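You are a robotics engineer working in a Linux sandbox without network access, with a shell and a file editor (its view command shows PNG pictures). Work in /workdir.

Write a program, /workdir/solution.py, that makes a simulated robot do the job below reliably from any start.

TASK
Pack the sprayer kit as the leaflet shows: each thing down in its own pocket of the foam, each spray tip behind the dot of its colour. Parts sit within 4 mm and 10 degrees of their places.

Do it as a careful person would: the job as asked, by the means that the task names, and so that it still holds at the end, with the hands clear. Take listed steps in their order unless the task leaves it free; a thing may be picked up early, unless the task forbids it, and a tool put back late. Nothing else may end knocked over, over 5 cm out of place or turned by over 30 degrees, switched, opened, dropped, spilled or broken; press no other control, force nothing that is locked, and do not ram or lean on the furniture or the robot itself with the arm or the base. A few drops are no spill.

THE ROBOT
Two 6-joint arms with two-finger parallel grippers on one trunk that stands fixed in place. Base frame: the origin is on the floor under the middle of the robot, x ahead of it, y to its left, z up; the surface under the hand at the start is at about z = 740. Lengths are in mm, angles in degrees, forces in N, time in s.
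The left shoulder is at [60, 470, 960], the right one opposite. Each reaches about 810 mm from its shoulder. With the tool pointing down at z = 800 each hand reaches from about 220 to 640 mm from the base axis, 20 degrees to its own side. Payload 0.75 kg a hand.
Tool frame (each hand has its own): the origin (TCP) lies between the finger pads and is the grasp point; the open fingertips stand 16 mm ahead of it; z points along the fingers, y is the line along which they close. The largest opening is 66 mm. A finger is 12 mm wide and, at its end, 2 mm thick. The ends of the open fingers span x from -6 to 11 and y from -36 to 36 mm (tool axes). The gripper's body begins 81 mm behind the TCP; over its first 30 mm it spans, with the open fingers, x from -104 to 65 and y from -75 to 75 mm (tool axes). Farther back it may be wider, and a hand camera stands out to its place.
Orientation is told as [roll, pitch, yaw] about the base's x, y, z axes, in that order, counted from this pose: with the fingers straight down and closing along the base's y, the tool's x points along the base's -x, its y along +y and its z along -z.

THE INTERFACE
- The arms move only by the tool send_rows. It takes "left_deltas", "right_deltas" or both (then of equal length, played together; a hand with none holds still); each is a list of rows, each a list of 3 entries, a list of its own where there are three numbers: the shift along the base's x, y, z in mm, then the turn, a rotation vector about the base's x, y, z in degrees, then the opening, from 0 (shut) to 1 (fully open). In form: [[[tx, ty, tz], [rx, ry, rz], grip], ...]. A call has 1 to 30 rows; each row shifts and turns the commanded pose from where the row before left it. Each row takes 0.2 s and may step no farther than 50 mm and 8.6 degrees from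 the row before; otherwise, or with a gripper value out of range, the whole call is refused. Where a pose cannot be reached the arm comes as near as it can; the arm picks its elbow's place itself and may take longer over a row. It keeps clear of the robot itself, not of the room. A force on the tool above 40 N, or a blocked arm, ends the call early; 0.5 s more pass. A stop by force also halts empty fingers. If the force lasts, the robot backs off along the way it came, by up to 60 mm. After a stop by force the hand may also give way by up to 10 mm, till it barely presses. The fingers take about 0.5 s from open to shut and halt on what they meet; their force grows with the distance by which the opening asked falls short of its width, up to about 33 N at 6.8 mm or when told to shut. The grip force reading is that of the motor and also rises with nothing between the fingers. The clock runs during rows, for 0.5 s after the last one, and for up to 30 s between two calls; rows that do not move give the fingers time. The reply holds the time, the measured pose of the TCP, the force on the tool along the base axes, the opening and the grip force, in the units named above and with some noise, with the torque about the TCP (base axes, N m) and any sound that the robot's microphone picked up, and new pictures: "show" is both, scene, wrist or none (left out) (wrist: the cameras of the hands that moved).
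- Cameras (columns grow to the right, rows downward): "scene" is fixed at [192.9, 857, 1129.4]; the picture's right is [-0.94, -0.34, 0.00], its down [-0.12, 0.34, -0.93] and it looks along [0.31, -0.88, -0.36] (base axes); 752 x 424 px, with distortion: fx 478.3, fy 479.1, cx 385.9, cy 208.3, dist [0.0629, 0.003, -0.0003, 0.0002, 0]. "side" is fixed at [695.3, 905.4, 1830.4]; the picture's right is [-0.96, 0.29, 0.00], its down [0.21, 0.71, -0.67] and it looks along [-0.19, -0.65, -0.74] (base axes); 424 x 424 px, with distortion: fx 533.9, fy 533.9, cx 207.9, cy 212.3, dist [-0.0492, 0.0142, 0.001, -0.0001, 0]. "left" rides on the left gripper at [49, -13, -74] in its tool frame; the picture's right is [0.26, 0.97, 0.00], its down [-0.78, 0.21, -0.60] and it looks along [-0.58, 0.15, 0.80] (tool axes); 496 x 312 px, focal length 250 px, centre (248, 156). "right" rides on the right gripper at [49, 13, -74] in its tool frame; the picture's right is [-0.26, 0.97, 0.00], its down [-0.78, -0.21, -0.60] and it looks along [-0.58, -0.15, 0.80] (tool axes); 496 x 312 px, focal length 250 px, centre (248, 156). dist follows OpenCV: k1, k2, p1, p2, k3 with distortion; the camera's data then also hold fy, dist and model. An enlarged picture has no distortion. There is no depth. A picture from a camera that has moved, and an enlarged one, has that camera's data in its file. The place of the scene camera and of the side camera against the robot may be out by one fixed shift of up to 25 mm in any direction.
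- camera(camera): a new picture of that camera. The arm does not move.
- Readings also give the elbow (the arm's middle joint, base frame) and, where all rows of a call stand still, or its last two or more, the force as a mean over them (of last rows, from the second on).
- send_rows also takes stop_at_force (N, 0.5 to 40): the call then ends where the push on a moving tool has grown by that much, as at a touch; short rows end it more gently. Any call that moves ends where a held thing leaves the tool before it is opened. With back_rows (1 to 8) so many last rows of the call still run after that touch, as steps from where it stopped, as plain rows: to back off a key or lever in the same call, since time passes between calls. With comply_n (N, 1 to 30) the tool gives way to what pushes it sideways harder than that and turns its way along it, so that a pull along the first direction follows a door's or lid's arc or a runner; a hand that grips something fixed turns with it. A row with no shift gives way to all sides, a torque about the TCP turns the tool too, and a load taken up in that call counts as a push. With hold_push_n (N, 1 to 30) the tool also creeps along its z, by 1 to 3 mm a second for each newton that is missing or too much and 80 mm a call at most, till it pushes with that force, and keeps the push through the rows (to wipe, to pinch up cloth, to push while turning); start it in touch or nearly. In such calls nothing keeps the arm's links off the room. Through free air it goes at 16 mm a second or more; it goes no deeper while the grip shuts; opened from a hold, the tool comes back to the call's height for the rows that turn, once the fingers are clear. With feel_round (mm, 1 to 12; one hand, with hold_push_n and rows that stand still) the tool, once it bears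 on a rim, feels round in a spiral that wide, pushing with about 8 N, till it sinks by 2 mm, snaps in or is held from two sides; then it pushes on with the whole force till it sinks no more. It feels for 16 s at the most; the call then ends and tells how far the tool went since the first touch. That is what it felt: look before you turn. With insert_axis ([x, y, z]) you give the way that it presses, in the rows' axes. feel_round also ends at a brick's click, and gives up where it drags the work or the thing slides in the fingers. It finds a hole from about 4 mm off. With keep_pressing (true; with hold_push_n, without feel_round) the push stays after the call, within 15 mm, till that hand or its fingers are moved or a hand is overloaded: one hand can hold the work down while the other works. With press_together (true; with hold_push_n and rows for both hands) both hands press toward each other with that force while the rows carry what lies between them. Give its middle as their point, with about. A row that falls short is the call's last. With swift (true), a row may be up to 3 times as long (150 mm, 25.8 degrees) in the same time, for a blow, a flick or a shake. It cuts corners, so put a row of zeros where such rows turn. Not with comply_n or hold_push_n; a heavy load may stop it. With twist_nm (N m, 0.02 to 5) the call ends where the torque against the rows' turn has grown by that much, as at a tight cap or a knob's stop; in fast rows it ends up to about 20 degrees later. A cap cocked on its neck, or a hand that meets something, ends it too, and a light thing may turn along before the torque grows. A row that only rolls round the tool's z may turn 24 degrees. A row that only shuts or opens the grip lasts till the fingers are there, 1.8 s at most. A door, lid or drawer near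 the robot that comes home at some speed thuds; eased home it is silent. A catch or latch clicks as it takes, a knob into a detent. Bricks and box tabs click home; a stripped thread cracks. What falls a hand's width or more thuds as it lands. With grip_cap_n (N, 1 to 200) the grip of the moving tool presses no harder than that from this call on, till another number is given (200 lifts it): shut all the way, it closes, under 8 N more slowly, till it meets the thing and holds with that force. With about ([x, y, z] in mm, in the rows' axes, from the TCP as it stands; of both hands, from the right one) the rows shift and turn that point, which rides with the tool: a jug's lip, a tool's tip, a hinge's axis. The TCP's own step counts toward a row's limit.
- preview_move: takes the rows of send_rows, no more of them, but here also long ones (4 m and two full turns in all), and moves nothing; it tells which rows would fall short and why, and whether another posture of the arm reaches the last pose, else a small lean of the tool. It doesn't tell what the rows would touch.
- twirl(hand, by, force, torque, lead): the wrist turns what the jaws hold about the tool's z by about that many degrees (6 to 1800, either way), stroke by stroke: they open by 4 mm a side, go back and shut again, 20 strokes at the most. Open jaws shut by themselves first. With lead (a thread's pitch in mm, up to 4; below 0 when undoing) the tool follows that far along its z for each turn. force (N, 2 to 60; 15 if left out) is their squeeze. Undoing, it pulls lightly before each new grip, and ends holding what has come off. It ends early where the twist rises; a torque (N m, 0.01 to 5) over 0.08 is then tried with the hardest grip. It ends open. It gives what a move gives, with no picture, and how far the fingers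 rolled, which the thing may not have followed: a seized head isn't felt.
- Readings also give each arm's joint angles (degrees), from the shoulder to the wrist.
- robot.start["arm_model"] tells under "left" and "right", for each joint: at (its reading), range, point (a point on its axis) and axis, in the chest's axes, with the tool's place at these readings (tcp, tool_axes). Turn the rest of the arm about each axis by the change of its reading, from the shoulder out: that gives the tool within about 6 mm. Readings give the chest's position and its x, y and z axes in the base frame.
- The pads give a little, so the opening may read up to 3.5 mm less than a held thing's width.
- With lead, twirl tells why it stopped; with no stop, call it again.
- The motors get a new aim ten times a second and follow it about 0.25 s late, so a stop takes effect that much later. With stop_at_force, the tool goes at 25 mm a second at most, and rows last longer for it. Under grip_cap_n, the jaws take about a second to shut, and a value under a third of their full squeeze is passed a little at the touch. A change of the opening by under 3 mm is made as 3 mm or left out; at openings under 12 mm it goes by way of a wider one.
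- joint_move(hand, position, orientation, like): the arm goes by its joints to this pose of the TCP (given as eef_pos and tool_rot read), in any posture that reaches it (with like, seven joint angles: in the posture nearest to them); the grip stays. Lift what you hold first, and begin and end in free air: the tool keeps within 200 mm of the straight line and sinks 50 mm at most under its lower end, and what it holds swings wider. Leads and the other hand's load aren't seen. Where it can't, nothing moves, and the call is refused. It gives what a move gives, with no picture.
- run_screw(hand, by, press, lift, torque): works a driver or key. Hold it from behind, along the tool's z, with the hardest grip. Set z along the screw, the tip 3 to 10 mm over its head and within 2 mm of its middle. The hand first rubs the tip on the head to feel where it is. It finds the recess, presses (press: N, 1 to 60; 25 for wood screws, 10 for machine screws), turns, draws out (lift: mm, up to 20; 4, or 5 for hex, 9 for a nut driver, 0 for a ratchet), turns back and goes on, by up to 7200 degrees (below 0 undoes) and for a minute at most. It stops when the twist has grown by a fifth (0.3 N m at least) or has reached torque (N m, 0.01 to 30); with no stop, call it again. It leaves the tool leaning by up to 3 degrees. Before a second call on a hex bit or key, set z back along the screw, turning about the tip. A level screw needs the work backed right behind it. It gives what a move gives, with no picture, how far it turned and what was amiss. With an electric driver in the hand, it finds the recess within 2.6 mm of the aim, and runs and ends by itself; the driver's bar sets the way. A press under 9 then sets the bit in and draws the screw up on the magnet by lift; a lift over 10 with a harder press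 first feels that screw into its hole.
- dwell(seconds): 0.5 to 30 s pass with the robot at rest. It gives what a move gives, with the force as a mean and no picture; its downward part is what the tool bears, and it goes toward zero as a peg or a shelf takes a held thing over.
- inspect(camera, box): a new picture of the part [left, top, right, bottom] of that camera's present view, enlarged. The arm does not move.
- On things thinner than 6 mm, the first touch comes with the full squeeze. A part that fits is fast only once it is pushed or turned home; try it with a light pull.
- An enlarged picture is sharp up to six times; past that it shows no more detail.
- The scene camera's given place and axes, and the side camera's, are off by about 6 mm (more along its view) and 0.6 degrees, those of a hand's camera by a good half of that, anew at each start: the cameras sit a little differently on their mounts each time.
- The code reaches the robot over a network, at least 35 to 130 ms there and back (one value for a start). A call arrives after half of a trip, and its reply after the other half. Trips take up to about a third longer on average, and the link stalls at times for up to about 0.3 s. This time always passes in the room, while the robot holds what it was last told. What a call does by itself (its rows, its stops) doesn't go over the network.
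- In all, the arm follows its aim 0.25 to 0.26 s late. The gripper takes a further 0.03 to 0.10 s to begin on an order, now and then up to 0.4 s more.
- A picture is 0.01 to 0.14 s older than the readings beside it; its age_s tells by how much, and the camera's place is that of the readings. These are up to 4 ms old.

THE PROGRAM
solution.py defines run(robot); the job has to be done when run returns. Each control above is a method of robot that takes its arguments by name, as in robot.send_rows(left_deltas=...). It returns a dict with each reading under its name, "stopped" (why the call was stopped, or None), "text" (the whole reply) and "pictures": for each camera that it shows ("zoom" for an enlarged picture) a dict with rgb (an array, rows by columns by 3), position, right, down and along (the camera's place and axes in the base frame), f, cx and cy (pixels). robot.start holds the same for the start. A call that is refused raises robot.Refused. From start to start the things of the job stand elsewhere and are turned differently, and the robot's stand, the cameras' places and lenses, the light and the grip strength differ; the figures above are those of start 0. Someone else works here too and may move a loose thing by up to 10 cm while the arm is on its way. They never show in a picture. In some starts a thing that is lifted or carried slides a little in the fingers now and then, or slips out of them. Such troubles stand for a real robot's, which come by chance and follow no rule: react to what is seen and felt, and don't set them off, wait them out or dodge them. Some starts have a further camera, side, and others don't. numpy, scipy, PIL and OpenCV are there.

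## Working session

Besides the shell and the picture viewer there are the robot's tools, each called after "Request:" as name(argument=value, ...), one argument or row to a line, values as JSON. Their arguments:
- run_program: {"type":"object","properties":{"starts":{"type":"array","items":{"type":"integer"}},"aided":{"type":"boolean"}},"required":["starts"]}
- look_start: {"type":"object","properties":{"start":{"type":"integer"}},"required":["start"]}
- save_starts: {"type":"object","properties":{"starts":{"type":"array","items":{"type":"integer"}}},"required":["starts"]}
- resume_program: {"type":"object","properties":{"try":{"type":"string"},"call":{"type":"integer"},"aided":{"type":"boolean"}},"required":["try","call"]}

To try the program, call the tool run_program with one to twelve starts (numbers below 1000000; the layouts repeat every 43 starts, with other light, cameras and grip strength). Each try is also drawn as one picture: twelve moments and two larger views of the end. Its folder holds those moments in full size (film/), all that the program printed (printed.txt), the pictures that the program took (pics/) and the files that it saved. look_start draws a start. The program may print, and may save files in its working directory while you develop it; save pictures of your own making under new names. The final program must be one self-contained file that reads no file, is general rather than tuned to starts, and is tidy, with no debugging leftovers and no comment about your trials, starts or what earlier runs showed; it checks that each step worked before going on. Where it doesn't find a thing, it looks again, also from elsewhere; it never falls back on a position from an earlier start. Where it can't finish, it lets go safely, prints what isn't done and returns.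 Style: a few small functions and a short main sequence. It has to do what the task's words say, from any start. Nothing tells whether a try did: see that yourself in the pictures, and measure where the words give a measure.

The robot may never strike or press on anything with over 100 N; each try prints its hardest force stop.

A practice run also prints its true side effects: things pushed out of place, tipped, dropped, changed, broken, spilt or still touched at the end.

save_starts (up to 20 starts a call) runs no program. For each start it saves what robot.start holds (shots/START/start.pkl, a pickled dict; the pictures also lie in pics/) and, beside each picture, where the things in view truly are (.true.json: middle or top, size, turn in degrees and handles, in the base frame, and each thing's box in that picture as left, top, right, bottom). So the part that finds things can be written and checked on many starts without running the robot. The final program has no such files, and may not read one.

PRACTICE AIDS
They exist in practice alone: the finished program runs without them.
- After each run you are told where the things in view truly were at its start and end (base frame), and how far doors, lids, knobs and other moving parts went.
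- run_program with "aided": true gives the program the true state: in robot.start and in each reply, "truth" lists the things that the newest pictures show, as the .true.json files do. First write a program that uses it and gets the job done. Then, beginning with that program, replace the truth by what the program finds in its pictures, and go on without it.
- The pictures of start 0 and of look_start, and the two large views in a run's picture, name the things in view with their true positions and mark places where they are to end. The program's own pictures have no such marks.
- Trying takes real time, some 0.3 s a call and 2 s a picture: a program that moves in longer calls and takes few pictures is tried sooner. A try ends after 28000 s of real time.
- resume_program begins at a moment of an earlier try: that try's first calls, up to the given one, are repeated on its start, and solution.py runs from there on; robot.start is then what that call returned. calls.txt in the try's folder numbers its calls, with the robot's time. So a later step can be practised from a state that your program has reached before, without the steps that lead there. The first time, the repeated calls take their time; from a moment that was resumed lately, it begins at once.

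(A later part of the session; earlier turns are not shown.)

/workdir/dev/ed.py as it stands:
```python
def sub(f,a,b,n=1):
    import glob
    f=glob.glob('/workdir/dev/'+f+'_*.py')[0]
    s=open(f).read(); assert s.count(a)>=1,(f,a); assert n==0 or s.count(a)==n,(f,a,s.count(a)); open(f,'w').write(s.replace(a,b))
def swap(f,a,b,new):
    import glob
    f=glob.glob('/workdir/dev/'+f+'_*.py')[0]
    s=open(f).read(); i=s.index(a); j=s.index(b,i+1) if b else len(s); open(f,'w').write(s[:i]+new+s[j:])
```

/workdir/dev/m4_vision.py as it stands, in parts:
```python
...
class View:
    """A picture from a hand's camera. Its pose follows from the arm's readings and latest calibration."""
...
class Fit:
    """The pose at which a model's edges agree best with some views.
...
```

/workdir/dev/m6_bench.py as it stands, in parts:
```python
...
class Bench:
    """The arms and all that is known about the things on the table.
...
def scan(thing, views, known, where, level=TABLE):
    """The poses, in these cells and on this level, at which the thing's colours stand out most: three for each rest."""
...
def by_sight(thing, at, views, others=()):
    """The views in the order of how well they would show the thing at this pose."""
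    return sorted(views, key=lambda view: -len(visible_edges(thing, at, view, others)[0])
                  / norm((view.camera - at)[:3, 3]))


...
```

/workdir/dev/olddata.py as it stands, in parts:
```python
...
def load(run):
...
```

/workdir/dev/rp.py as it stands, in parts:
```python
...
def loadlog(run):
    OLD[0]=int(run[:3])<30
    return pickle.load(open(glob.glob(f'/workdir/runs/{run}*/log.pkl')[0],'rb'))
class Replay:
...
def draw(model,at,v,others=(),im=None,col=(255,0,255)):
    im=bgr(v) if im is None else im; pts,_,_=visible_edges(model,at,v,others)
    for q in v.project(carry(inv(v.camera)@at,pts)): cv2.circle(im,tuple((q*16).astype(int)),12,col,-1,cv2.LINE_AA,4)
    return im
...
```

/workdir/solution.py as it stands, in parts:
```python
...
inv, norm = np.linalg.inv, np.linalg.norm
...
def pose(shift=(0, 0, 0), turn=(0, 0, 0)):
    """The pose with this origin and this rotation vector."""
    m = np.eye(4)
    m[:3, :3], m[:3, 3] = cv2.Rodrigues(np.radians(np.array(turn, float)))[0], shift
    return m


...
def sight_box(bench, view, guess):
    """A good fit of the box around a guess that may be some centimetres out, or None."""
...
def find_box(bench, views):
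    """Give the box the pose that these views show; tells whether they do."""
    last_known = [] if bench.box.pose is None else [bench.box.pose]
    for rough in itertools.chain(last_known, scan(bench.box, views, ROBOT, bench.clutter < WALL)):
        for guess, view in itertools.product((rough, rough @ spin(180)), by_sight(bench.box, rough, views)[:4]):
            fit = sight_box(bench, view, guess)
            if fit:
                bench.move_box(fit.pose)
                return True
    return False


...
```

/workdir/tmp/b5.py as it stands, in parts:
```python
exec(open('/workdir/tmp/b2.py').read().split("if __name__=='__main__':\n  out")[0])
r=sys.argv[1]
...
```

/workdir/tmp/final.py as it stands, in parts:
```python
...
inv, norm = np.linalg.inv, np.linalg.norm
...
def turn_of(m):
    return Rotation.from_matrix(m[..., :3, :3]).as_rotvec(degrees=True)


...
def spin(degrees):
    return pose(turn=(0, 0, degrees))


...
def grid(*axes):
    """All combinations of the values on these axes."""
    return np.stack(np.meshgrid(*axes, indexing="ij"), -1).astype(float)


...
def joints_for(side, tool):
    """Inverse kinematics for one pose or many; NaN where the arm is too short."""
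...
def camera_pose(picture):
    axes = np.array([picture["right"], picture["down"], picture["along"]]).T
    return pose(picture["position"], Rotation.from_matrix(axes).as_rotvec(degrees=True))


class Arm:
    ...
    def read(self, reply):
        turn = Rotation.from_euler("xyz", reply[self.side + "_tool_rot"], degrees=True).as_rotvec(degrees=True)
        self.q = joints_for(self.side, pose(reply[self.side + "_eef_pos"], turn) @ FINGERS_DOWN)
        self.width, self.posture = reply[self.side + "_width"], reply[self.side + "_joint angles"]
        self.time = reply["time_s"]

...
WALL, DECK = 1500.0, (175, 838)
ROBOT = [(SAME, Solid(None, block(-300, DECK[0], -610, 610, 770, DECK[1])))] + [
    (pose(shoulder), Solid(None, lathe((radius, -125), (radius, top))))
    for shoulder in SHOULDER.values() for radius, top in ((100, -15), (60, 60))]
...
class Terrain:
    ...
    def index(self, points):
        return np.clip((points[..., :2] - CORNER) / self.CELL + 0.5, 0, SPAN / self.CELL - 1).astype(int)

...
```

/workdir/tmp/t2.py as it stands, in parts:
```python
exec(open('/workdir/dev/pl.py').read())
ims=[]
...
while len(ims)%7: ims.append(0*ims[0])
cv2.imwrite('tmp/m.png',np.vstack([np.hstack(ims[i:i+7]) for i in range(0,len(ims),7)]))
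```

Request:
run_program(
  starts=[31,32,33,34,35],
)

```text
start 31: the program ran to its end; ended at 2166 s after 1082 calls; force stops 0; side effects: none; picture: runs/042_start31/film.png
truly, at the start (base frame, mm): kit box middle [467.0, -62.0, 772.0], turned -91.0 degrees; cordless sprayer middle [520.0, 271.0, 764.0], turned -89.0 degrees; refill bottle middle [332.0, 292.0, 762.0], turned 3.0 degrees; refill bottle middle [350.0, 188.0, 762.0], turned -94.0 degrees; cleaning brush middle [267.0, 229.0, 748.0], turned -93.0 degrees; spare battery middle [271.0, -380.0, 757.0], turned 128.0 degrees; banded cable hank middle [353.0, 442.0, 749.0], turned -155.0 degrees; small funnel middle [547.0, -348.0, 762.0], turned -54.0 degrees; dosing cup middle [600.0, -564.0, 761.0], turned 80.0 degrees; charging adaptor middle [442.0, -514.0, 761.0], turned 166.0 degrees; spray tip middle [452.0, -415.0, 755.0], turned -46.0 degrees; spray tip middle [396.0, -486.0, 755.0], turned -47.0 degrees; spray tip middle [476.0, -293.0, 755.0], turned -169.0 degrees; spare filter middle [298.0, -101.0, 756.0], turned -7.0 degrees; spare filter middle [547.0, -430.0, 756.0], turned 134.0 degrees; kitting board middle [310.0, -372.0, 746.0], turned -90.0 degrees
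truly, at the end (base frame, mm): kit box middle [466.0, -62.0, 772.0], turned -91.0 degrees; cordless sprayer middle [491.0, -13.0, 777.0], turned -91.0 degrees; refill bottle middle [439.0, -112.0, 777.0], turned -91.0 degrees; refill bottle middle [439.0, -51.0, 777.0], turned -91.0 degrees; cleaning brush middle [363.0, 48.0, 778.0], turned -90.0 degrees; spare battery middle [363.0, -54.0, 777.0], turned -92.0 degrees; banded cable hank middle [363.0, -146.0, 778.0], turned 90.0 degrees; small funnel middle [552.0, -189.0, 780.0], turned -168.0 degrees; dosing cup middle [495.0, -165.0, 778.0], turned 152.0 degrees; charging adaptor middle [494.0, -210.0, 778.0], turned 90.0 degrees; spray tip middle [447.0, -156.0, 780.0], turned -25.0 degrees; spray tip middle [446.0, -186.0, 780.0], turned 74.0 degrees; spray tip middle [447.0, -215.0, 780.0], turned -30.0 degrees; spare filter middle [402.0, -207.0, 780.0], turned 137.0 degrees; spare filter middle [403.0, -165.0, 780.0], turned -88.0 degrees; kitting board middle [310.0, -372.0, 746.0], turned -90.0 degrees
the bottle is not where it was
the right arm was stopped: stopped in row 9 (right hand): the held thing left the tool; the commanded pose is now the measured one
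the adaptor does not lie as expected
the green tip is not where it was
Done: each part was seen to lie in its pocket.

start 32: the program ran to its end; ended at 1758 s after 973 calls; force stops 0; side effects: none; picture: runs/042_start32/film.png
truly, at the start (base frame, mm): kit box middle [452.0, -13.0, 772.0], turned -86.0 degrees; cordless sprayer middle [518.0, 305.0, 764.0], turned -90.0 degrees; refill bottle middle [489.0, 259.0, 762.0], turned -101.0 degrees; refill bottle middle [353.0, 216.0, 762.0], turned -92.0 degrees; cleaning brush middle [293.0, 285.0, 748.0], turned -30.0 degrees; spare battery middle [352.0, -373.0, 757.0], turned 112.0 degrees; banded cable hank middle [366.0, 387.0, 749.0], turned -151.0 degrees; small funnel middle [524.0, -250.0, 762.0], turned -175.0 degrees; dosing cup middle [421.0, -573.0, 761.0], turned 126.0 degrees; charging adaptor middle [546.0, -438.0, 761.0], turned -76.0 degrees; spray tip middle [564.0, -331.0, 755.0], turned -128.0 degrees; spray tip middle [472.0, -503.0, 755.0], turned 13.0 degrees; spray tip middle [468.0, -251.0, 755.0], turned -87.0 degrees; spare filter middle [294.0, -241.0, 756.0], turned -89.0 degrees; spare filter middle [277.0, -532.0, 756.0], turned 57.0 degrees; kitting board middle [321.0, -381.0, 746.0], turned -88.0 degrees
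truly, at the end (base frame, mm): kit box middle [447.0, -13.0, 772.0], turned -86.0 degrees; cordless sprayer middle [467.0, 39.0, 777.0], turned -86.0 degrees; refill bottle middle [419.0, -4.0, 777.0], turned -86.0 degrees; refill bottle middle [424.0, -66.0, 777.0], turned -86.0 degrees; cleaning brush middle [336.0, 90.0, 778.0], turned -85.0 degrees; spare battery middle [342.0, -13.0, 777.0], turned -86.0 degrees; banded cable hank middle [352.0, -105.0, 778.0], turned -86.0 degrees; small funnel middle [543.0, -130.0, 780.0], turned 4.0 degrees; dosing cup middle [485.0, -112.0, 778.0], turned -39.0 degrees; charging adaptor middle [487.0, -159.0, 778.0], turned 94.0 degrees; spray tip middle [437.0, -109.0, 780.0], turned -111.0 degrees; spray tip middle [438.0, -139.0, 780.0], turned 91.0 degrees; spray tip middle [441.0, -168.0, 780.0], turned -82.0 degrees; spare filter middle [395.0, -162.0, 780.0], turned 67.0 degrees; spare filter middle [394.0, -122.0, 780.0], turned -90.0 degrees; kitting board middle [321.0, -381.0, 746.0], turned -88.0 degrees
the bottle is no longer held so that it can be set in
the bottle is no longer held so that it can be set in
the adaptor is not where it was
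the red tip does not go into its pocket
Done: each part was seen to lie in its pocket.

start 33: the program ran to its end; ended at 1598 s after 869 calls; force stops 0; side effects: none; picture: runs/042_start33/film.png
truly, at the start (base frame, mm): kit box middle [427.0, -25.0, 772.0], turned -97.0 degrees; cordless sprayer middle [497.0, 326.0, 764.0], turned -83.0 degrees; refill bottle middle [460.0, 223.0, 762.0], turned -103.0 degrees; refill bottle middle [315.0, 280.0, 762.0], turned 38.0 degrees; cleaning brush middle [274.0, 402.0, 748.0], turned 86.0 degrees; spare battery middle [359.0, -398.0, 757.0], turned -36.0 degrees; banded cable hank middle [349.0, 491.0, 749.0], turned 104.0 degrees; small funnel middle [524.0, -302.0, 762.0], turned -111.0 degrees; dosing cup middle [615.0, -302.0, 761.0], turned -99.0 degrees; charging adaptor middle [544.0, -449.0, 761.0], turned 117.0 degrees; spray tip middle [419.0, -335.0, 755.0], turned -76.0 degrees; spray tip middle [578.0, -564.0, 755.0], turned 132.0 degrees; spray tip middle [430.0, -244.0, 755.0], turned -93.0 degrees; spare filter middle [490.0, -497.0, 756.0], turned -165.0 degrees; spare filter middle [496.0, -395.0, 756.0], turned 79.0 degrees; kitting board middle [317.0, -384.0, 746.0], turned -84.0 degrees
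truly, at the end (base frame, mm): kit box middle [426.0, -26.0, 772.0], turned -97.0 degrees; cordless sprayer middle [455.0, 20.0, 777.0], turned -97.0 degrees; refill bottle middle [393.0, -71.0, 777.0], turned -97.0 degrees; refill bottle middle [401.0, -10.0, 777.0], turned -97.0 degrees; cleaning brush middle [337.0, 97.0, 778.0], turned -98.0 degrees; spare battery middle [325.0, -6.0, 777.0], turned -97.0 degrees; banded cable hank middle [313.0, -98.0, 778.0], turned -97.0 degrees; small funnel middle [498.0, -161.0, 780.0], turned 5.0 degrees; dosing cup middle [444.0, -131.0, 778.0], turned 16.0 degrees; charging adaptor middle [436.0, -177.0, 778.0], turned 82.0 degrees; spray tip middle [396.0, -117.0, 780.0], turned -60.0 degrees; spray tip middle [392.0, -147.0, 780.0], turned -74.0 degrees; spray tip middle [389.0, -177.0, 780.0], turned 70.0 degrees; spare filter middle [346.0, -162.0, 780.0], turned 86.0 degrees; spare filter middle [352.0, -123.0, 780.0], turned -126.0 degrees; kitting board middle [316.0, -384.0, 746.0], turned -84.0 degrees
the box is not to be seen
the filter does not go into its pocket
Done: each part was seen to lie in its pocket.

start 34: the program ran to its end; ended at 1443 s after 868 calls; force stops 0; side effects: none; picture: runs/042_start34/film.png
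truly, at the start (base frame, mm): kit box middle [534.0, 45.0, 772.0], turned -89.0 degrees; cordless sprayer middle [570.0, 361.0, 764.0], turned -96.0 degrees; refill bottle middle [372.0, 438.0, 762.0], turned -63.0 degrees; refill bottle middle [376.0, 274.0, 762.0], turned -90.0 degrees; cleaning brush middle [401.0, 339.0, 748.0], turned -174.0 degrees; spare battery middle [346.0, -73.0, 749.0], turned 125.0 degrees; banded cable hank middle [322.0, 198.0, 749.0], turned 52.0 degrees; small funnel middle [604.0, -438.0, 762.0], turned 38.0 degrees; dosing cup middle [572.0, -345.0, 761.0], turned -121.0 degrees; charging adaptor middle [362.0, -502.0, 761.0], turned -105.0 degrees; spray tip middle [645.0, -319.0, 755.0], turned -79.0 degrees; spray tip middle [640.0, -275.0, 755.0], turned -104.0 degrees; spray tip middle [580.0, -203.0, 755.0], turned -107.0 degrees; spare filter middle [485.0, -200.0, 756.0], turned -4.0 degrees; spare filter middle [427.0, -507.0, 756.0], turned 145.0 degrees; kitting board middle [378.0, -310.0, 746.0], turned -90.0 degrees
truly, at the end (base frame, mm): kit box middle [526.0, 44.0, 772.0], turned -90.0 degrees; cordless sprayer middle [551.0, 94.0, 777.0], turned -89.0 degrees; refill bottle middle [499.0, 55.0, 777.0], turned -89.0 degrees; refill bottle middle [500.0, -6.0, 777.0], turned -89.0 degrees; cleaning brush middle [422.0, 152.0, 778.0], turned -90.0 degrees; spare battery middle [422.0, 51.0, 777.0], turned -90.0 degrees; banded cable hank middle [425.0, -41.0, 778.0], turned 90.0 degrees; small funnel middle [615.0, -81.0, 780.0], turned 128.0 degrees; dosing cup middle [556.0, -59.0, 778.0], turned -126.0 degrees; charging adaptor middle [556.0, -105.0, 778.0], turned 89.0 degrees; spray tip middle [509.0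, -50.0, 780.0], turned -56.0 degrees; spray tip middle [509.0, -81.0, 780.0], turned -55.0 degrees; spray tip middle [509.0, -110.0, 780.0], turned 141.0 degrees; spare filter middle [464.0, -102.0, 780.0], turned 7.0 degrees; spare filter middle [464.0, -62.0, 780.0], turned 36.0 degrees; kitting board middle [378.0, -310.0, 746.0], turned -90.0 degrees
the adaptor does not go into its pocket
Done: each part was seen to lie in its pocket.

start 35: the program ran to its end; ended at 1714 s after 908 calls; force stops 0; side effects: none; picture: runs/042_start35/film.png
truly, at the start (base frame, mm): kit box middle [540.0, -78.0, 772.0], turned -90.0 degrees; cordless sprayer middle [642.0, 279.0, 764.0], turned -104.0 degrees; refill bottle middle [582.0, 253.0, 762.0], turned -114.0 degrees; refill bottle middle [427.0, 182.0, 762.0], turned -85.0 degrees; cleaning brush middle [393.0, 256.0, 748.0], turned -24.0 degrees; spare battery middle [486.0, -430.0, 756.0], turned -7.0 degrees; banded cable hank middle [462.0, 378.0, 749.0], turned 117.0 degrees; small funnel middle [709.0, -341.0, 762.0], turned -1.0 degrees; dosing cup middle [589.0, -435.0, 761.0], turned 0.0 degrees; charging adaptor middle [639.0, -344.0, 761.0], turned 103.0 degrees; spray tip middle [515.0, -325.0, 755.0], turned 180.0 degrees; spray tip middle [539.0, -515.0, 755.0], turned 90.0 degrees; spray tip middle [573.0, -352.0, 755.0], turned -88.0 degrees; spare filter middle [515.0, -288.0, 756.0], turned 98.0 degrees; spare filter middle [392.0, -597.0, 756.0], turned 147.0 degrees; kitting board middle [429.0, -423.0, 746.0], turned -87.0 degrees
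truly, at the end (base frame, mm): kit box middle [540.0, -76.0, 772.0], turned -90.0 degrees; cordless sprayer middle [562.0, -26.0, 777.0], turned -91.0 degrees; refill bottle middle [511.0, -125.0, 777.0], turned -90.0 degrees; refill bottle middle [512.0, -65.0, 777.0], turned -90.0 degrees; cleaning brush middle [437.0, 34.0, 778.0], turned -91.0 degrees; spare battery middle [438.0, -67.0, 777.0], turned -90.0 degrees; banded cable hank middle [436.0, -160.0, 778.0], turned -90.0 degrees; small funnel middle [627.0, -200.0, 780.0], turned 10.0 degrees; dosing cup middle [569.0, -178.0, 778.0], turned 31.0 degrees; charging adaptor middle [567.0, -223.0, 778.0], turned 90.0 degrees; spray tip middle [521.0, -170.0, 780.0], turned -23.0 degrees; spray tip middle [521.0, -199.0, 780.0], turned 135.0 degrees; spray tip middle [521.0, -229.0, 780.0], turned -68.0 degrees; spare filter middle [477.0, -220.0, 780.0], turned -146.0 degrees; spare filter middle [477.0, -180.0, 780.0], turned 50.0 degrees; kitting board middle [429.0, -423.0, 746.0], turned -87.0 degrees
Done: each part was seen to lie in its pocket.
```

```bash
cd /workdir; ls runs/042_start33 runs/042_start33/film; ls runs/042_start33/pics | head -6; ls runs/042_start33/pics | wc -l; head -c 600 runs/042_start33/calls.txt; cat runs/042_start33/printed.txt; cat runs/042_start33/pics/$(ls runs/042_start33/pics | grep json | sed -n 6p); cat dev/log.py
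```

```text
runs/042_start33:
calls.txt
film
film.png
pics
printed.txt
solution.py

runs/042_start33/film:
00_0s.png
01_47s.png
02_94s.png
03_172s.png
04_249s.png
05_376s.png
06_547s.png
07_760s.png
08_1041s.png
09_1218s.png
10_1422s.png
11_1598s.png
000_left.json
000_left.png
000_right.json
000_right.png
000_scene.json
000_scene.png
512
1 1.7 s joint_move
2 3.3 s joint_move
3 7.6 s send_rows
4 7.7 s camera
5 11.4 s send_rows
6 11.5 s camera
7 15.9 s send_rows
8 16.0 s camera
9 19.5 s send_rows
10 19.6 s camera
11 24.3 s send_rows
12 24.4 s camera
13 28.1 s send_rows
14 28.2 s camera
15 31.1 s send_rows
16 31.2 s camera
17 35.1 s send_rows
18 35.1 s camera
19 39.7 s send_rows
20 39.8 s camera
21 43.1 s send_rows
22 43.2 s camera
23 46.9 s send_rows
24 47.0 s camera
25 50.5 s send_rows
26 50.6 s camera
27 57.2 s send_rows
28 58.4 s send_rows
29 62.7 s send_rows
30 62.8 s camera
31 66.2 s send_rows
32 66.3 s camera
33 70.6 s senthe box is not to be seen
the filter does not go into its pocket
Done: each part was seen to lie in its pocket.
{"position": [256.4, 416.3, 1152.1], "right": [0.9998, -0.0017, -0.0208], "down": [0.0013, -0.9902, 0.1396], "along": [-0.0209, -0.1397, -0.9899], "f": 249.7, "cx": 248.0, "cy": 156.0, "age_s": 0.025}

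# ---- development only
import pickle as _pk, time as _tm, traceback as _tb
_L = []
def note(tag, *x): _L.append(("note", tag, x))
def say(*a):
    with open("say.txt", "a") as f: print(*a, file=f)
def _pack(r):
    r = dict(r)
    if r.get("pictures"): r["pictures"] = {k: {**p, "rgb": cv2.imencode(".png", p["rgb"])[1]} for k, p in r["pictures"].items()}
    return r
class _Log:
    def __init__(s, robot): s.r = robot; s.start = robot.start; s.Refused = robot.Refused; _L.append(("start", {}, _pack(robot.start)))
    def __getattr__(s, n):
        def f(**k):
            r = getattr(s.r, n)(**k); _L.append((n, k, _pack(r))); return r
        return f
_run = run
def run(robot):
    np.set_printoptions(precision=1, suppress=True, linewidth=170); t = _tm.process_time()
    try: _run(_Log(robot))
    except Exception: print(_tb.format_exc())
    finally:
        if type(robot).__name__ != "Replay": _pk.dump(_L, open("log.pkl", "wb"))
        print("cpu %.0f s, %d calls" % (_tm.process_time() - t, sum(l[0] != "note" for l in _L)))
```

View /workdir/runs/042_start33/film.png

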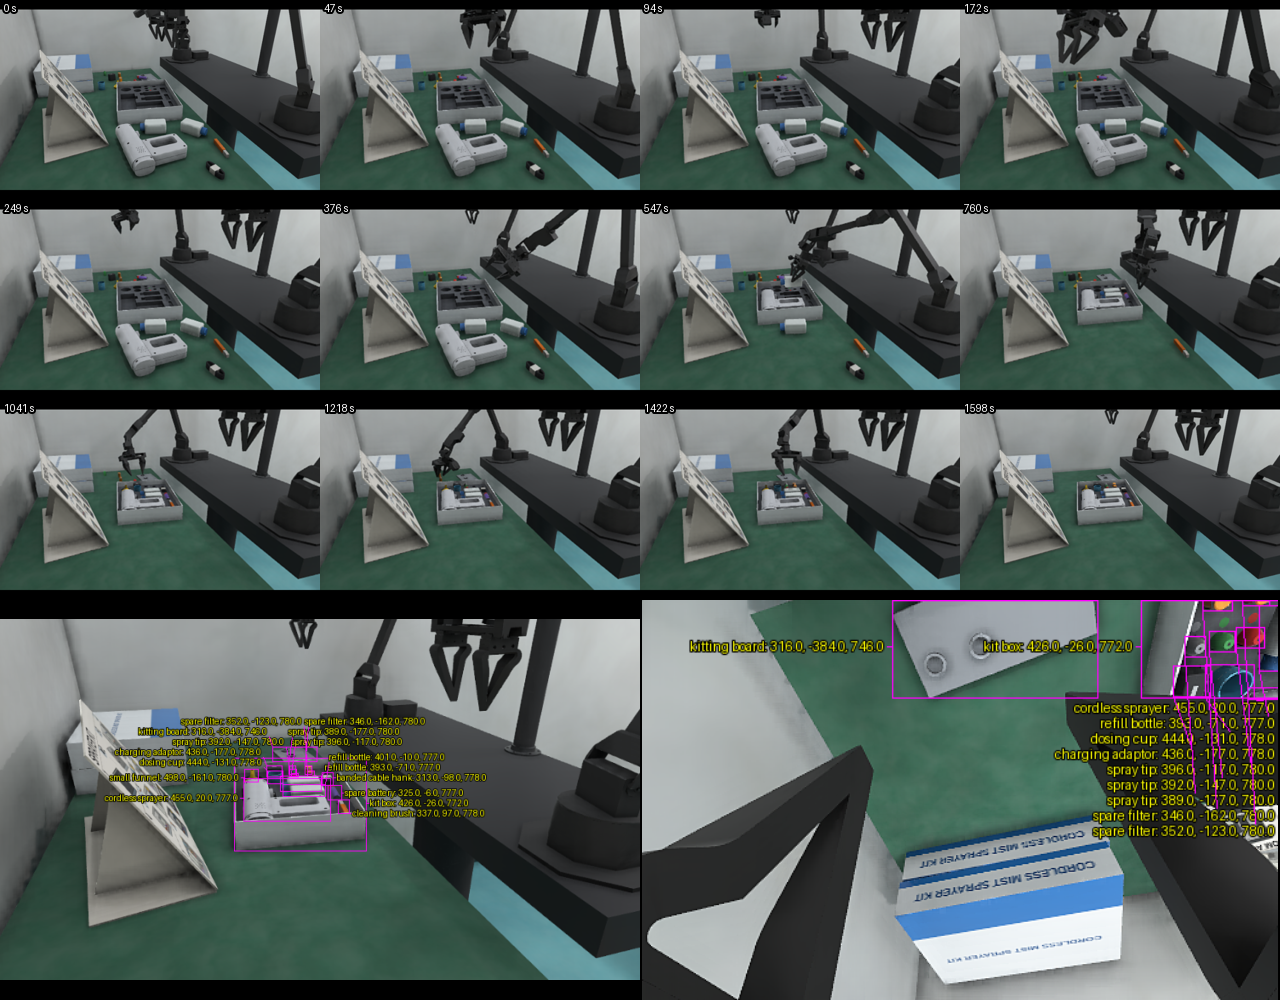

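```bash
cd /workdir; ls runs/042_start33/pics | sed -n 1,24p | tr '\n' ' '; cat > tmp/b1.py <<'E'
exec(open('/workdir/dev/pl.py').read())
import json
def frompics(run,lo,hi):
    L=loadlog('041_start26'); b=Bench(Replay(L)); del L
    arms={a.side:a for a in b.arms}; V=[]
    F=[f for f in sorted(glob.glob(f'/workdir/runs/{run}/pics/*.png')) if not os.path.basename(f).startswith('000')]
    for f in F[lo:hi]:
        p=json.load(open(f[:-3]+'json')); p['rgb']=cv2.imread(f)[...,::-1]; a=arms[f.split('_')[-1][:-4]]
        a.q=joints_for(a.side,camera_pose(p)@inv(a.mount)); V.append(View(a,p))
    return b,V
if __name__=='__main__':
    b,V=frompics(sys.argv[1],0,24)
    R=list(scan(b.box,V,ROBOT,b.clutter<WALL))
    for r in R: print(r[:3,3],turn_of(r)[2])
    ims=[]
    for g in (R[0],R[0]@spin(180)):
      for v in by_sight(b.box,R[0],V)[:4]:
        best=None
        for start in sorted(grid(*[range(-30, 31, 15)] * 2, *[[0]] * 4).reshape(-1, 6), key=norm):
            fit = Fit(b.box, g, [v], (30, 30, 30, 5, 5, 6), (12, 8, 5, 3, 2), [], g, start)
            if best is None or fit.quality>best.quality: best=fit
        print(V.index(v),round(best.quality,2),best.count,best.change)
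        ims.append(cv2.resize(draw(b.box,best.pose,v),(372,234)))
    cv2.imwrite('tmp/m.png',np.vstack([np.hstack(ims[:4]),np.hstack(ims[4:])]))
E
time python tmp/b1.py 042_start33
```

```text
000_left.json 000_left.png 000_right.json 000_right.png 000_scene.json 000_scene.png 000_side.json 000_side.png 005_left.json 005_left.png 007_left.json 007_left.png 010_left.json 010_left.png 012_left.json 012_left.png 015_left.json 015_left.png 017_left.json 017_left.png 020_left.json 020_left.png 022_left.json 022_left.png [440.46 -36.84 740.  ] 94.5
[282.35 -25.54 740.  ] 85.50000000000001
[463.05 121.28 740.  ] 166.5
11 0.29 375 [-8.99 28.85 14.49 -1.53 -4.24 -1.69 -0.19]
23 0.3 358 [26.13  2.82 17.05  4.02 -1.95  0.94 -0.39]
22 0.35 286 [28.06  0.25  7.11  2.23  2.44 -1.13  0.17]
16 0.34 215 [21.37  7.23 16.25 -1.83  4.84 -1.88 -0.08]
11 0.33 400 [  7.35 -28.79  18.79   6.99   3.47  -1.98   0.15]
23 0.32 393 [-30.35  -2.93   9.53  -3.17   1.65  -0.35   0.01]
22 0.35 277 [-32.12  35.39  -5.59   4.12   2.61  -2.86   0.03]
16 0.33 263 [-10.47  -7.75  15.06   5.27  -1.9    1.98  -0.22]
real	0m13.259s
user	0m13.187s
sys	0m0.192s
```

View /workdir/tmp/m.png

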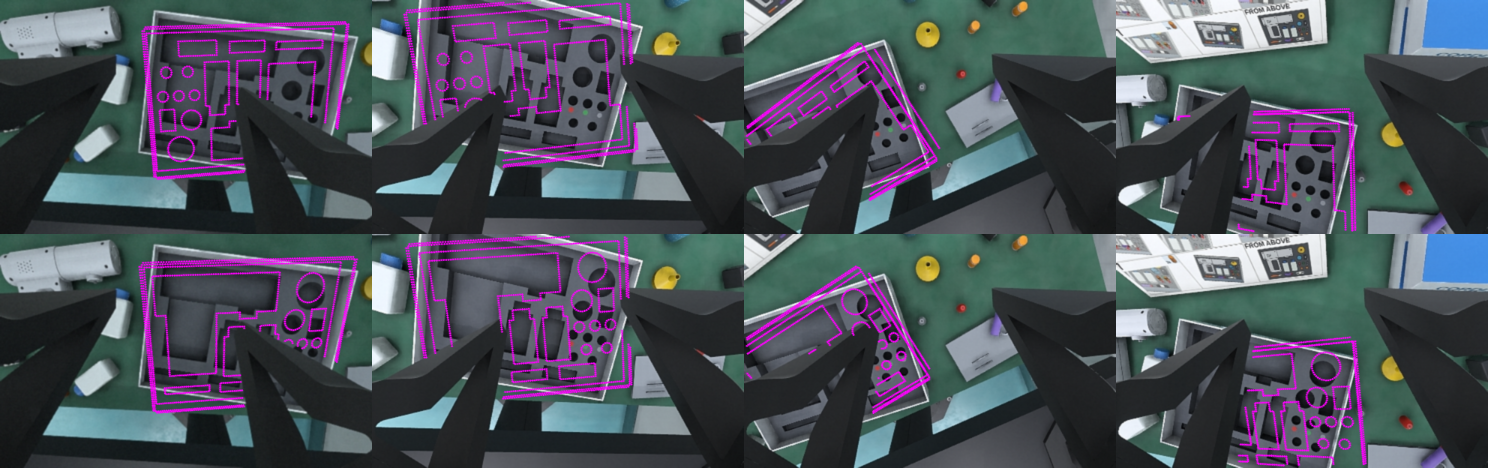

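```bash
cd /workdir; python - <<'E'
exec(open('dev/ed.py').read())
sub('m6',"""        for guess, view in itertools.product((rough, rough @ spin(180)), by_sight(bench.box, rough, views)[:4]):
            fit = sight_box(bench, view, guess)
""","""        for yaw, view in itertools.product((0, 180, -10, 170, 10, 190), by_sight(bench.box, rough, views)[:4]):
            fit = sight_box(bench, view, rough @ spin(yaw))
""")
E
cat > tmp/b2.py <<'E'
__name__='x'
exec(open('/workdir/tmp/b1.py').read())
for r in sys.argv[1:]:
    b,V=frompics(r,0,24); t=time.process_time(); ok=find_box(b,V)
    print(r,ok,b.box.pose[:3,3] if ok else '',turn_of(b.box.pose)[2] if ok else '','%.0f s'%(time.process_time()-t),flush=True)
E
python tmp/b2.py 042_start33 042_start31 042_start32 042_start34 042_start35 041_start28
cat > tmp/v1.py <<'E'
import re,sys,numpy as np
txt=open(sys.argv[1]).read()
S={'cordless sprayer':[(-49.85,23.3)],'refill bottle':[(-12,-27.8),(50,-27.8)],'cleaning brush':[(-110,-103)],'spare battery':[(-8,-103)],'banded cable hank':[(85,-103)],'small funnel':[(125,88)],'dosing cup':[(102,30)],'charging adaptor':[(148,28)],'spray tip':[(94,-18),(124,-18),(154,-18)],'spare filter':[(105,-62),(145,-62)]}
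for line in txt.strip().split('\n'):
    it=re.findall(r'([a-z][a-z ]+?) middle \[([^\]]+)\], turned (\S+) degrees',line)
    P=[(n.strip(),np.array(eval(p)),float(a)) for n,p,a in it]; _,c,y=P[0]; y=np.radians(y); R=np.array([[np.cos(y),np.sin(y)],[-np.sin(y),np.cos(y)]])
    e=[(min(np.linalg.norm(R@(p-c)[:2]-s) for s in S[n]),n) for n,p,a in P if n in S]
    print(len(e),'worst %.1f %s'%max(e))
E
./final.sh; mkdir -p old/v043; cp dev/m*.py solution.py old/v043/
```

```text
042_start33 True [417.28 -44.19 740.  ] -97.99389923461554 17 s
042_start31 True [446.18 -85.03 740.  ] -88.64714474199718 6 s
042_start32 True [449.39 -37.48 740.  ] -81.45760558787023 7 s
042_start34 True [546.75  50.07 740.  ] -92.80722751710212 6 s
042_start35 True [555.2  -85.55 740.  ] -88.1147297039677 6 s
041_start28 True [597.51 -41.2  740.  ] -87.69602511182256 6 s
once: ['run']
never read: set()
1747 lines; blank runs: [] sections [3, 3, 3, 3, 3, 3, 3, 3, 3, 3, 3, 3]
```

Request:
run_program(
  starts=[36,37,38,39,40],
)

```text
start 36: the program ran to its end; ended at 1517 s after 825 calls; force stops 0; side effects: none; picture: runs/043_start36/film.png
truly, at the start (base frame, mm): kit box middle [458.0, -26.0, 772.0], turned -91.0 degrees; cordless sprayer middle [605.0, 319.0, 764.0], turned -98.0 degrees; refill bottle middle [526.0, 242.0, 762.0], turned -105.0 degrees; refill bottle middle [410.0, 273.0, 762.0], turned -166.0 degrees; cleaning brush middle [325.0, 297.0, 748.0], turned 99.0 degrees; spare battery middle [328.0, -349.0, 757.0], turned -95.0 degrees; banded cable hank middle [406.0, 458.0, 749.0], turned -23.0 degrees; small funnel middle [603.0, -423.0, 762.0], turned 172.0 degrees; dosing cup middle [607.0, -312.0, 761.0], turned 100.0 degrees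; charging adaptor middle [380.0, -533.0, 761.0], turned 113.0 degrees; spray tip middle [548.0, -343.0, 755.0], turned -42.0 degrees; spray tip middle [513.0, -447.0, 755.0], turned -11.0 degrees; spray tip middle [492.0, -234.0, 755.0], turned -87.0 degrees; spare filter middle [458.0, -238.0, 756.0], turned 99.0 degrees; spare filter middle [563.0, -244.0, 756.0], turned 111.0 degrees; kitting board middle [378.0, -360.0, 746.0], turned -90.0 degrees
truly, at the end (base frame, mm): kit box middle [457.0, -20.0, 772.0], turned -92.0 degrees; cordless sprayer middle [481.0, 30.0, 777.0], turned -93.0 degrees; refill bottle middle [429.0, -6.0, 777.0], turned -92.0 degrees; refill bottle middle [427.0, -68.0, 777.0], turned -92.0 degrees; cleaning brush middle [358.0, 95.0, 778.0], turned -92.0 degrees; spare battery middle [355.0, -7.0, 777.0], turned -92.0 degrees; banded cable hank middle [350.0, -100.0, 778.0], turned 87.0 degrees; small funnel middle [540.0, -147.0, 780.0], turned -72.0 degrees; dosing cup middle [483.0, -123.0, 778.0], turned 101.0 degrees; charging adaptor middle [479.0, -168.0, 778.0], turned -92.0 degrees; spray tip middle [434.0, -113.0, 780.0], turned 142.0 degrees; spray tip middle [434.0, -142.0, 780.0], turned -33.0 degrees; spray tip middle [433.0, -173.0, 780.0], turned 62.0 degrees; spare filter middle [391.0, -122.0, 780.0], turned -71.0 degrees; spare filter middle [388.0, -162.0, 780.0], turned -88.0 degrees; kitting board middle [378.0, -360.0, 746.0], turned -90.0 degrees
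Done: each part was seen to lie in its pocket.

start 37: the program ran to its end; ended at 1477 s after 818 calls; force stops 0; side effects: none; picture: runs/043_start37/film.png
truly, at the start (base frame, mm): kit box middle [483.0, 17.0, 772.0], turned -90.0 degrees; cordless sprayer middle [569.0, 400.0, 764.0], turned -99.0 degrees; refill bottle middle [515.0, 267.0, 762.0], turned -55.0 degrees; refill bottle middle [375.0, 251.0, 762.0], turned 107.0 degrees; cleaning brush middle [406.0, 448.0, 748.0], turned 40.0 degrees; spare battery middle [657.0, -419.0, 749.0], turned 86.0 degrees; banded cable hank middle [353.0, 345.0, 749.0], turned 33.0 degrees; small funnel middle [550.0, -516.0, 762.0], turned 124.0 degrees; dosing cup middle [343.0, -471.0, 761.0], turned -72.0 degrees; charging adaptor middle [498.0, -300.0, 761.0], turned -176.0 degrees; spray tip middle [569.0, -376.0, 755.0], turned -16.0 degrees; spray tip middle [633.0, -275.0, 755.0], turned -100.0 degrees; spray tip middle [515.0, -251.0, 755.0], turned -83.0 degrees; spare filter middle [381.0, -369.0, 764.0], turned 140.0 degrees; spare filter middle [425.0, -351.0, 764.0], turned 111.0 degrees; kitting board middle [407.0, -303.0, 746.0], turned -86.0 degrees
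truly, at the end (base frame, mm): kit box middle [477.0, 15.0, 772.0], turned -90.0 degrees; cordless sprayer middle [501.0, 65.0, 777.0], turned -90.0 degrees; refill bottle middle [450.0, 27.0, 777.0], turned -90.0 degrees; refill bottle middle [450.0, -35.0, 777.0], turned -90.0 degrees; cleaning brush middle [375.0, 125.0, 778.0], turned -90.0 degrees; spare battery middle [373.0, 23.0, 777.0], turned -90.0 degrees; banded cable hank middle [375.0, -70.0, 778.0], turned 90.0 degrees; small funnel middle [565.0, -109.0, 780.0], turned -147.0 degrees; dosing cup middle [507.0, -87.0, 778.0], turned -143.0 degrees; charging adaptor middle [505.0, -134.0, 778.0], turned 90.0 degrees; spray tip middle [457.0, -78.0, 780.0], turned -28.0 degrees; spray tip middle [458.0, -109.0, 780.0], turned -70.0 degrees; spray tip middle [457.0, -139.0, 780.0], turned -73.0 degrees; spare filter middle [414.0, -88.0, 780.0], turned 112.0 degrees; spare filter middle [413.0, -129.0, 780.0], turned 18.0 degrees; kitting board middle [407.0, -303.0, 746.0], turned -86.0 degrees
the bottle is not where it was
Done: each part was seen to lie in its pocket.

start 38: the program ran to its end; ended at 1577 s after 893 calls; force stops 0; side effects: none; picture: runs/043_start38/film.png
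truly, at the start (base frame, mm): kit box middle [528.0, -33.0, 772.0], turned -93.0 degrees; cordless sprayer middle [604.0, 350.0, 764.0], turned -99.0 degrees; refill bottle middle [541.0, 225.0, 762.0], turned -113.0 degrees; refill bottle middle [422.0, 228.0, 762.0], turned -148.0 degrees; cleaning brush middle [424.0, 370.0, 748.0], turned -4.0 degrees; spare battery middle [420.0, -505.0, 757.0], turned -134.0 degrees; banded cable hank middle [413.0, 434.0, 749.0], turned -89.0 degrees; small funnel middle [679.0, -339.0, 762.0], turned -138.0 degrees; dosing cup middle [724.0, -424.0, 761.0], turned 106.0 degrees; charging adaptor middle [603.0, -438.0, 761.0], turned -10.0 degrees; spray tip middle [605.0, -381.0, 755.0], turned -68.0 degrees; spray tip middle [549.0, -336.0, 755.0], turned -82.0 degrees; spray tip middle [605.0, -270.0, 755.0], turned -105.0 degrees; spare filter middle [697.0, -513.0, 756.0], turned 127.0 degrees; spare filter middle [565.0, -502.0, 756.0], turned 25.0 degrees; kitting board middle [448.0, -403.0, 746.0], turned -88.0 degrees
truly, at the end (base frame, mm): kit box middle [525.0, -33.0, 772.0], turned -94.0 degrees; cordless sprayer middle [550.0, 16.0, 777.0], turned -94.0 degrees; refill bottle middle [498.0, -19.0, 777.0], turned -94.0 degrees; refill bottle middle [493.0, -80.0, 777.0], turned -94.0 degrees; cleaning brush middle [430.0, 85.0, 778.0], turned -94.0 degrees; spare battery middle [422.0, -17.0, 777.0], turned -94.0 degrees; banded cable hank middle [416.0, -109.0, 778.0], turned 85.0 degrees; small funnel middle [603.0, -164.0, 780.0], turned -154.0 degrees; dosing cup middle [547.0, -136.0, 778.0], turned -161.0 degrees; charging adaptor middle [541.0, -183.0, 778.0], turned -94.0 degrees; spray tip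 middle [500.0, -125.0, 780.0], turned 82.0 degrees; spray tip middle [498.0, -155.0, 780.0], turned -116.0 degrees; spray tip middle [496.0, -185.0, 780.0], turned 16.0 degrees; spare filter middle [455.0, -134.0, 780.0], turned -162.0 degrees; spare filter middle [452.0, -173.0, 780.0], turned -162.0 degrees; kitting board middle [448.0, -403.0, 746.0], turned -88.0 degrees
the funnel does not go into its pocket
Done: each part was seen to lie in its pocket.

start 39: the program ran to its end; ended at 2162 s after 1194 calls; force stops 0; side effects: none; picture: runs/043_start39/film.png
truly, at the start (base frame, mm): kit box middle [461.0, 29.0, 772.0], turned 99.0 degrees; cordless sprayer middle [557.0, 385.0, 764.0], turned -88.0 degrees; refill bottle middle [519.0, 329.0, 762.0], turned -87.0 degrees; refill bottle middle [373.0, 312.0, 762.0], turned 16.0 degrees; cleaning brush middle [318.0, 435.0, 748.0], turned 64.0 degrees; spare battery middle [436.0, -366.0, 754.0], turned -162.0 degrees; banded cable hank middle [387.0, 432.0, 749.0], turned -67.0 degrees; small funnel middle [608.0, -367.0, 762.0], turned -31.0 degrees; dosing cup middle [391.0, -491.0, 761.0], turned -132.0 degrees; charging adaptor middle [615.0, -206.0, 761.0], turned -176.0 degrees; spray tip middle [526.0, -323.0, 755.0], turned -131.0 degrees; spray tip middle [519.0, -381.0, 755.0], turned -120.0 degrees; spray tip middle [476.0, -213.0, 755.0], turned 104.0 degrees; spare filter middle [678.0, -386.0, 756.0], turned -20.0 degrees; spare filter middle [344.0, -380.0, 764.0], turned 38.0 degrees; kitting board middle [365.0, -312.0, 746.0], turned -87.0 degrees
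truly, at the end (base frame, mm): kit box middle [460.0, 24.0, 772.0], turned 99.0 degrees; cordless sprayer middle [447.0, -29.0, 777.0], turned 98.0 degrees; refill bottle middle [478.0, 79.0, 777.0], turned 99.0 degrees; refill bottle middle [489.0, 17.0, 777.0], turned 99.0 degrees; cleaning brush middle [581.0, -67.0, 778.0], turned 99.0 degrees; spare battery middle [562.0, 33.0, 777.0], turned 99.0 degrees; banded cable hank middle [547.0, 125.0, 778.0], turned 99.0 degrees; small funnel middle [353.0, 134.0, 780.0], turned -50.0 degrees; dosing cup middle [414.0, 120.0, 778.0], turned 16.0 degrees; charging adaptor middle [409.0, 166.0, 778.0], turned 99.0 degrees; spray tip middle [462.0, 120.0, 780.0], turned -108.0 degrees; spray tip middle [458.0, 150.0, 780.0], turned 81.0 degrees; spray tip middle [452.0, 179.0, 780.0], turned 123.0 degrees; spare filter middle [503.0, 138.0, 780.0], turned 139.0 degrees; spare filter middle [497.0, 177.0, 780.0], turned 5.0 degrees; kitting board middle [365.0, -312.0, 746.0], turned -87.0 degrees
Done: each part was seen to lie in its pocket.

start 40: the program ran to its end; ended at 1328 s after 749 calls; force stops 0; side effects: none; picture: runs/043_start40/film.png
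truly, at the start (base frame, mm): kit box middle [356.0, 23.0, 772.0], turned -92.0 degrees; cordless sprayer middle [485.0, 354.0, 764.0], turned -86.0 degrees; refill bottle middle [414.0, 283.0, 762.0], turned -73.0 degrees; refill bottle middle [278.0, 298.0, 762.0], turned -71.0 degrees; cleaning brush middle [272.0, 443.0, 748.0], turned -95.0 degrees; spare battery middle [339.0, -480.0, 749.0], turned -18.0 degrees; banded cable hank middle [315.0, 390.0, 749.0], turned -85.0 degrees; small funnel middle [525.0, -435.0, 762.0], turned -90.0 degrees; dosing cup middle [494.0, -268.0, 761.0], turned -83.0 degrees; charging adaptor middle [557.0, -264.0, 761.0], turned 162.0 degrees; spray tip middle [447.0, -327.0, 755.0], turned 127.0 degrees; spray tip middle [365.0, -362.0, 755.0], turned -20.0 degrees; spray tip middle [459.0, -214.0, 755.0], turned 153.0 degrees; spare filter middle [366.0, -317.0, 756.0], turned 55.0 degrees; spare filter middle [400.0, -424.0, 756.0], turned 68.0 degrees; kitting board middle [278.0, -310.0, 746.0], turned -90.0 degrees
truly, at the end (base frame, mm): kit box middle [351.0, 22.0, 772.0], turned -93.0 degrees; cordless sprayer middle [377.0, 70.0, 777.0], turned -92.0 degrees; refill bottle middle [321.0, -26.0, 777.0], turned -93.0 degrees; refill bottle middle [324.0, 35.0, 777.0], turned -92.0 degrees; cleaning brush middle [252.0, 136.0, 778.0], turned -93.0 degrees; spare battery middle [248.0, 34.0, 777.0], turned -92.0 degrees; banded cable hank middle [245.0, -57.0, 778.0], turned 87.0 degrees; small funnel middle [433.0, -107.0, 780.0], turned 43.0 degrees; dosing cup middle [376.0, -82.0, 778.0], turned 121.0 degrees; charging adaptor middle [371.0, -127.0, 778.0], turned -92.0 degrees; spray tip middle [328.0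, -71.0, 780.0], turned -83.0 degrees; spray tip middle [326.0, -101.0, 780.0], turned 37.0 degrees; spray tip middle [325.0, -131.0, 780.0], turned -31.0 degrees; spare filter middle [284.0, -80.0, 780.0], turned -148.0 degrees; spare filter middle [281.0, -120.0, 780.0], turned -72.0 degrees; kitting board middle [278.0, -310.0, 746.0], turned -90.0 degrees
Done: each part was seen to lie in its pocket.
```

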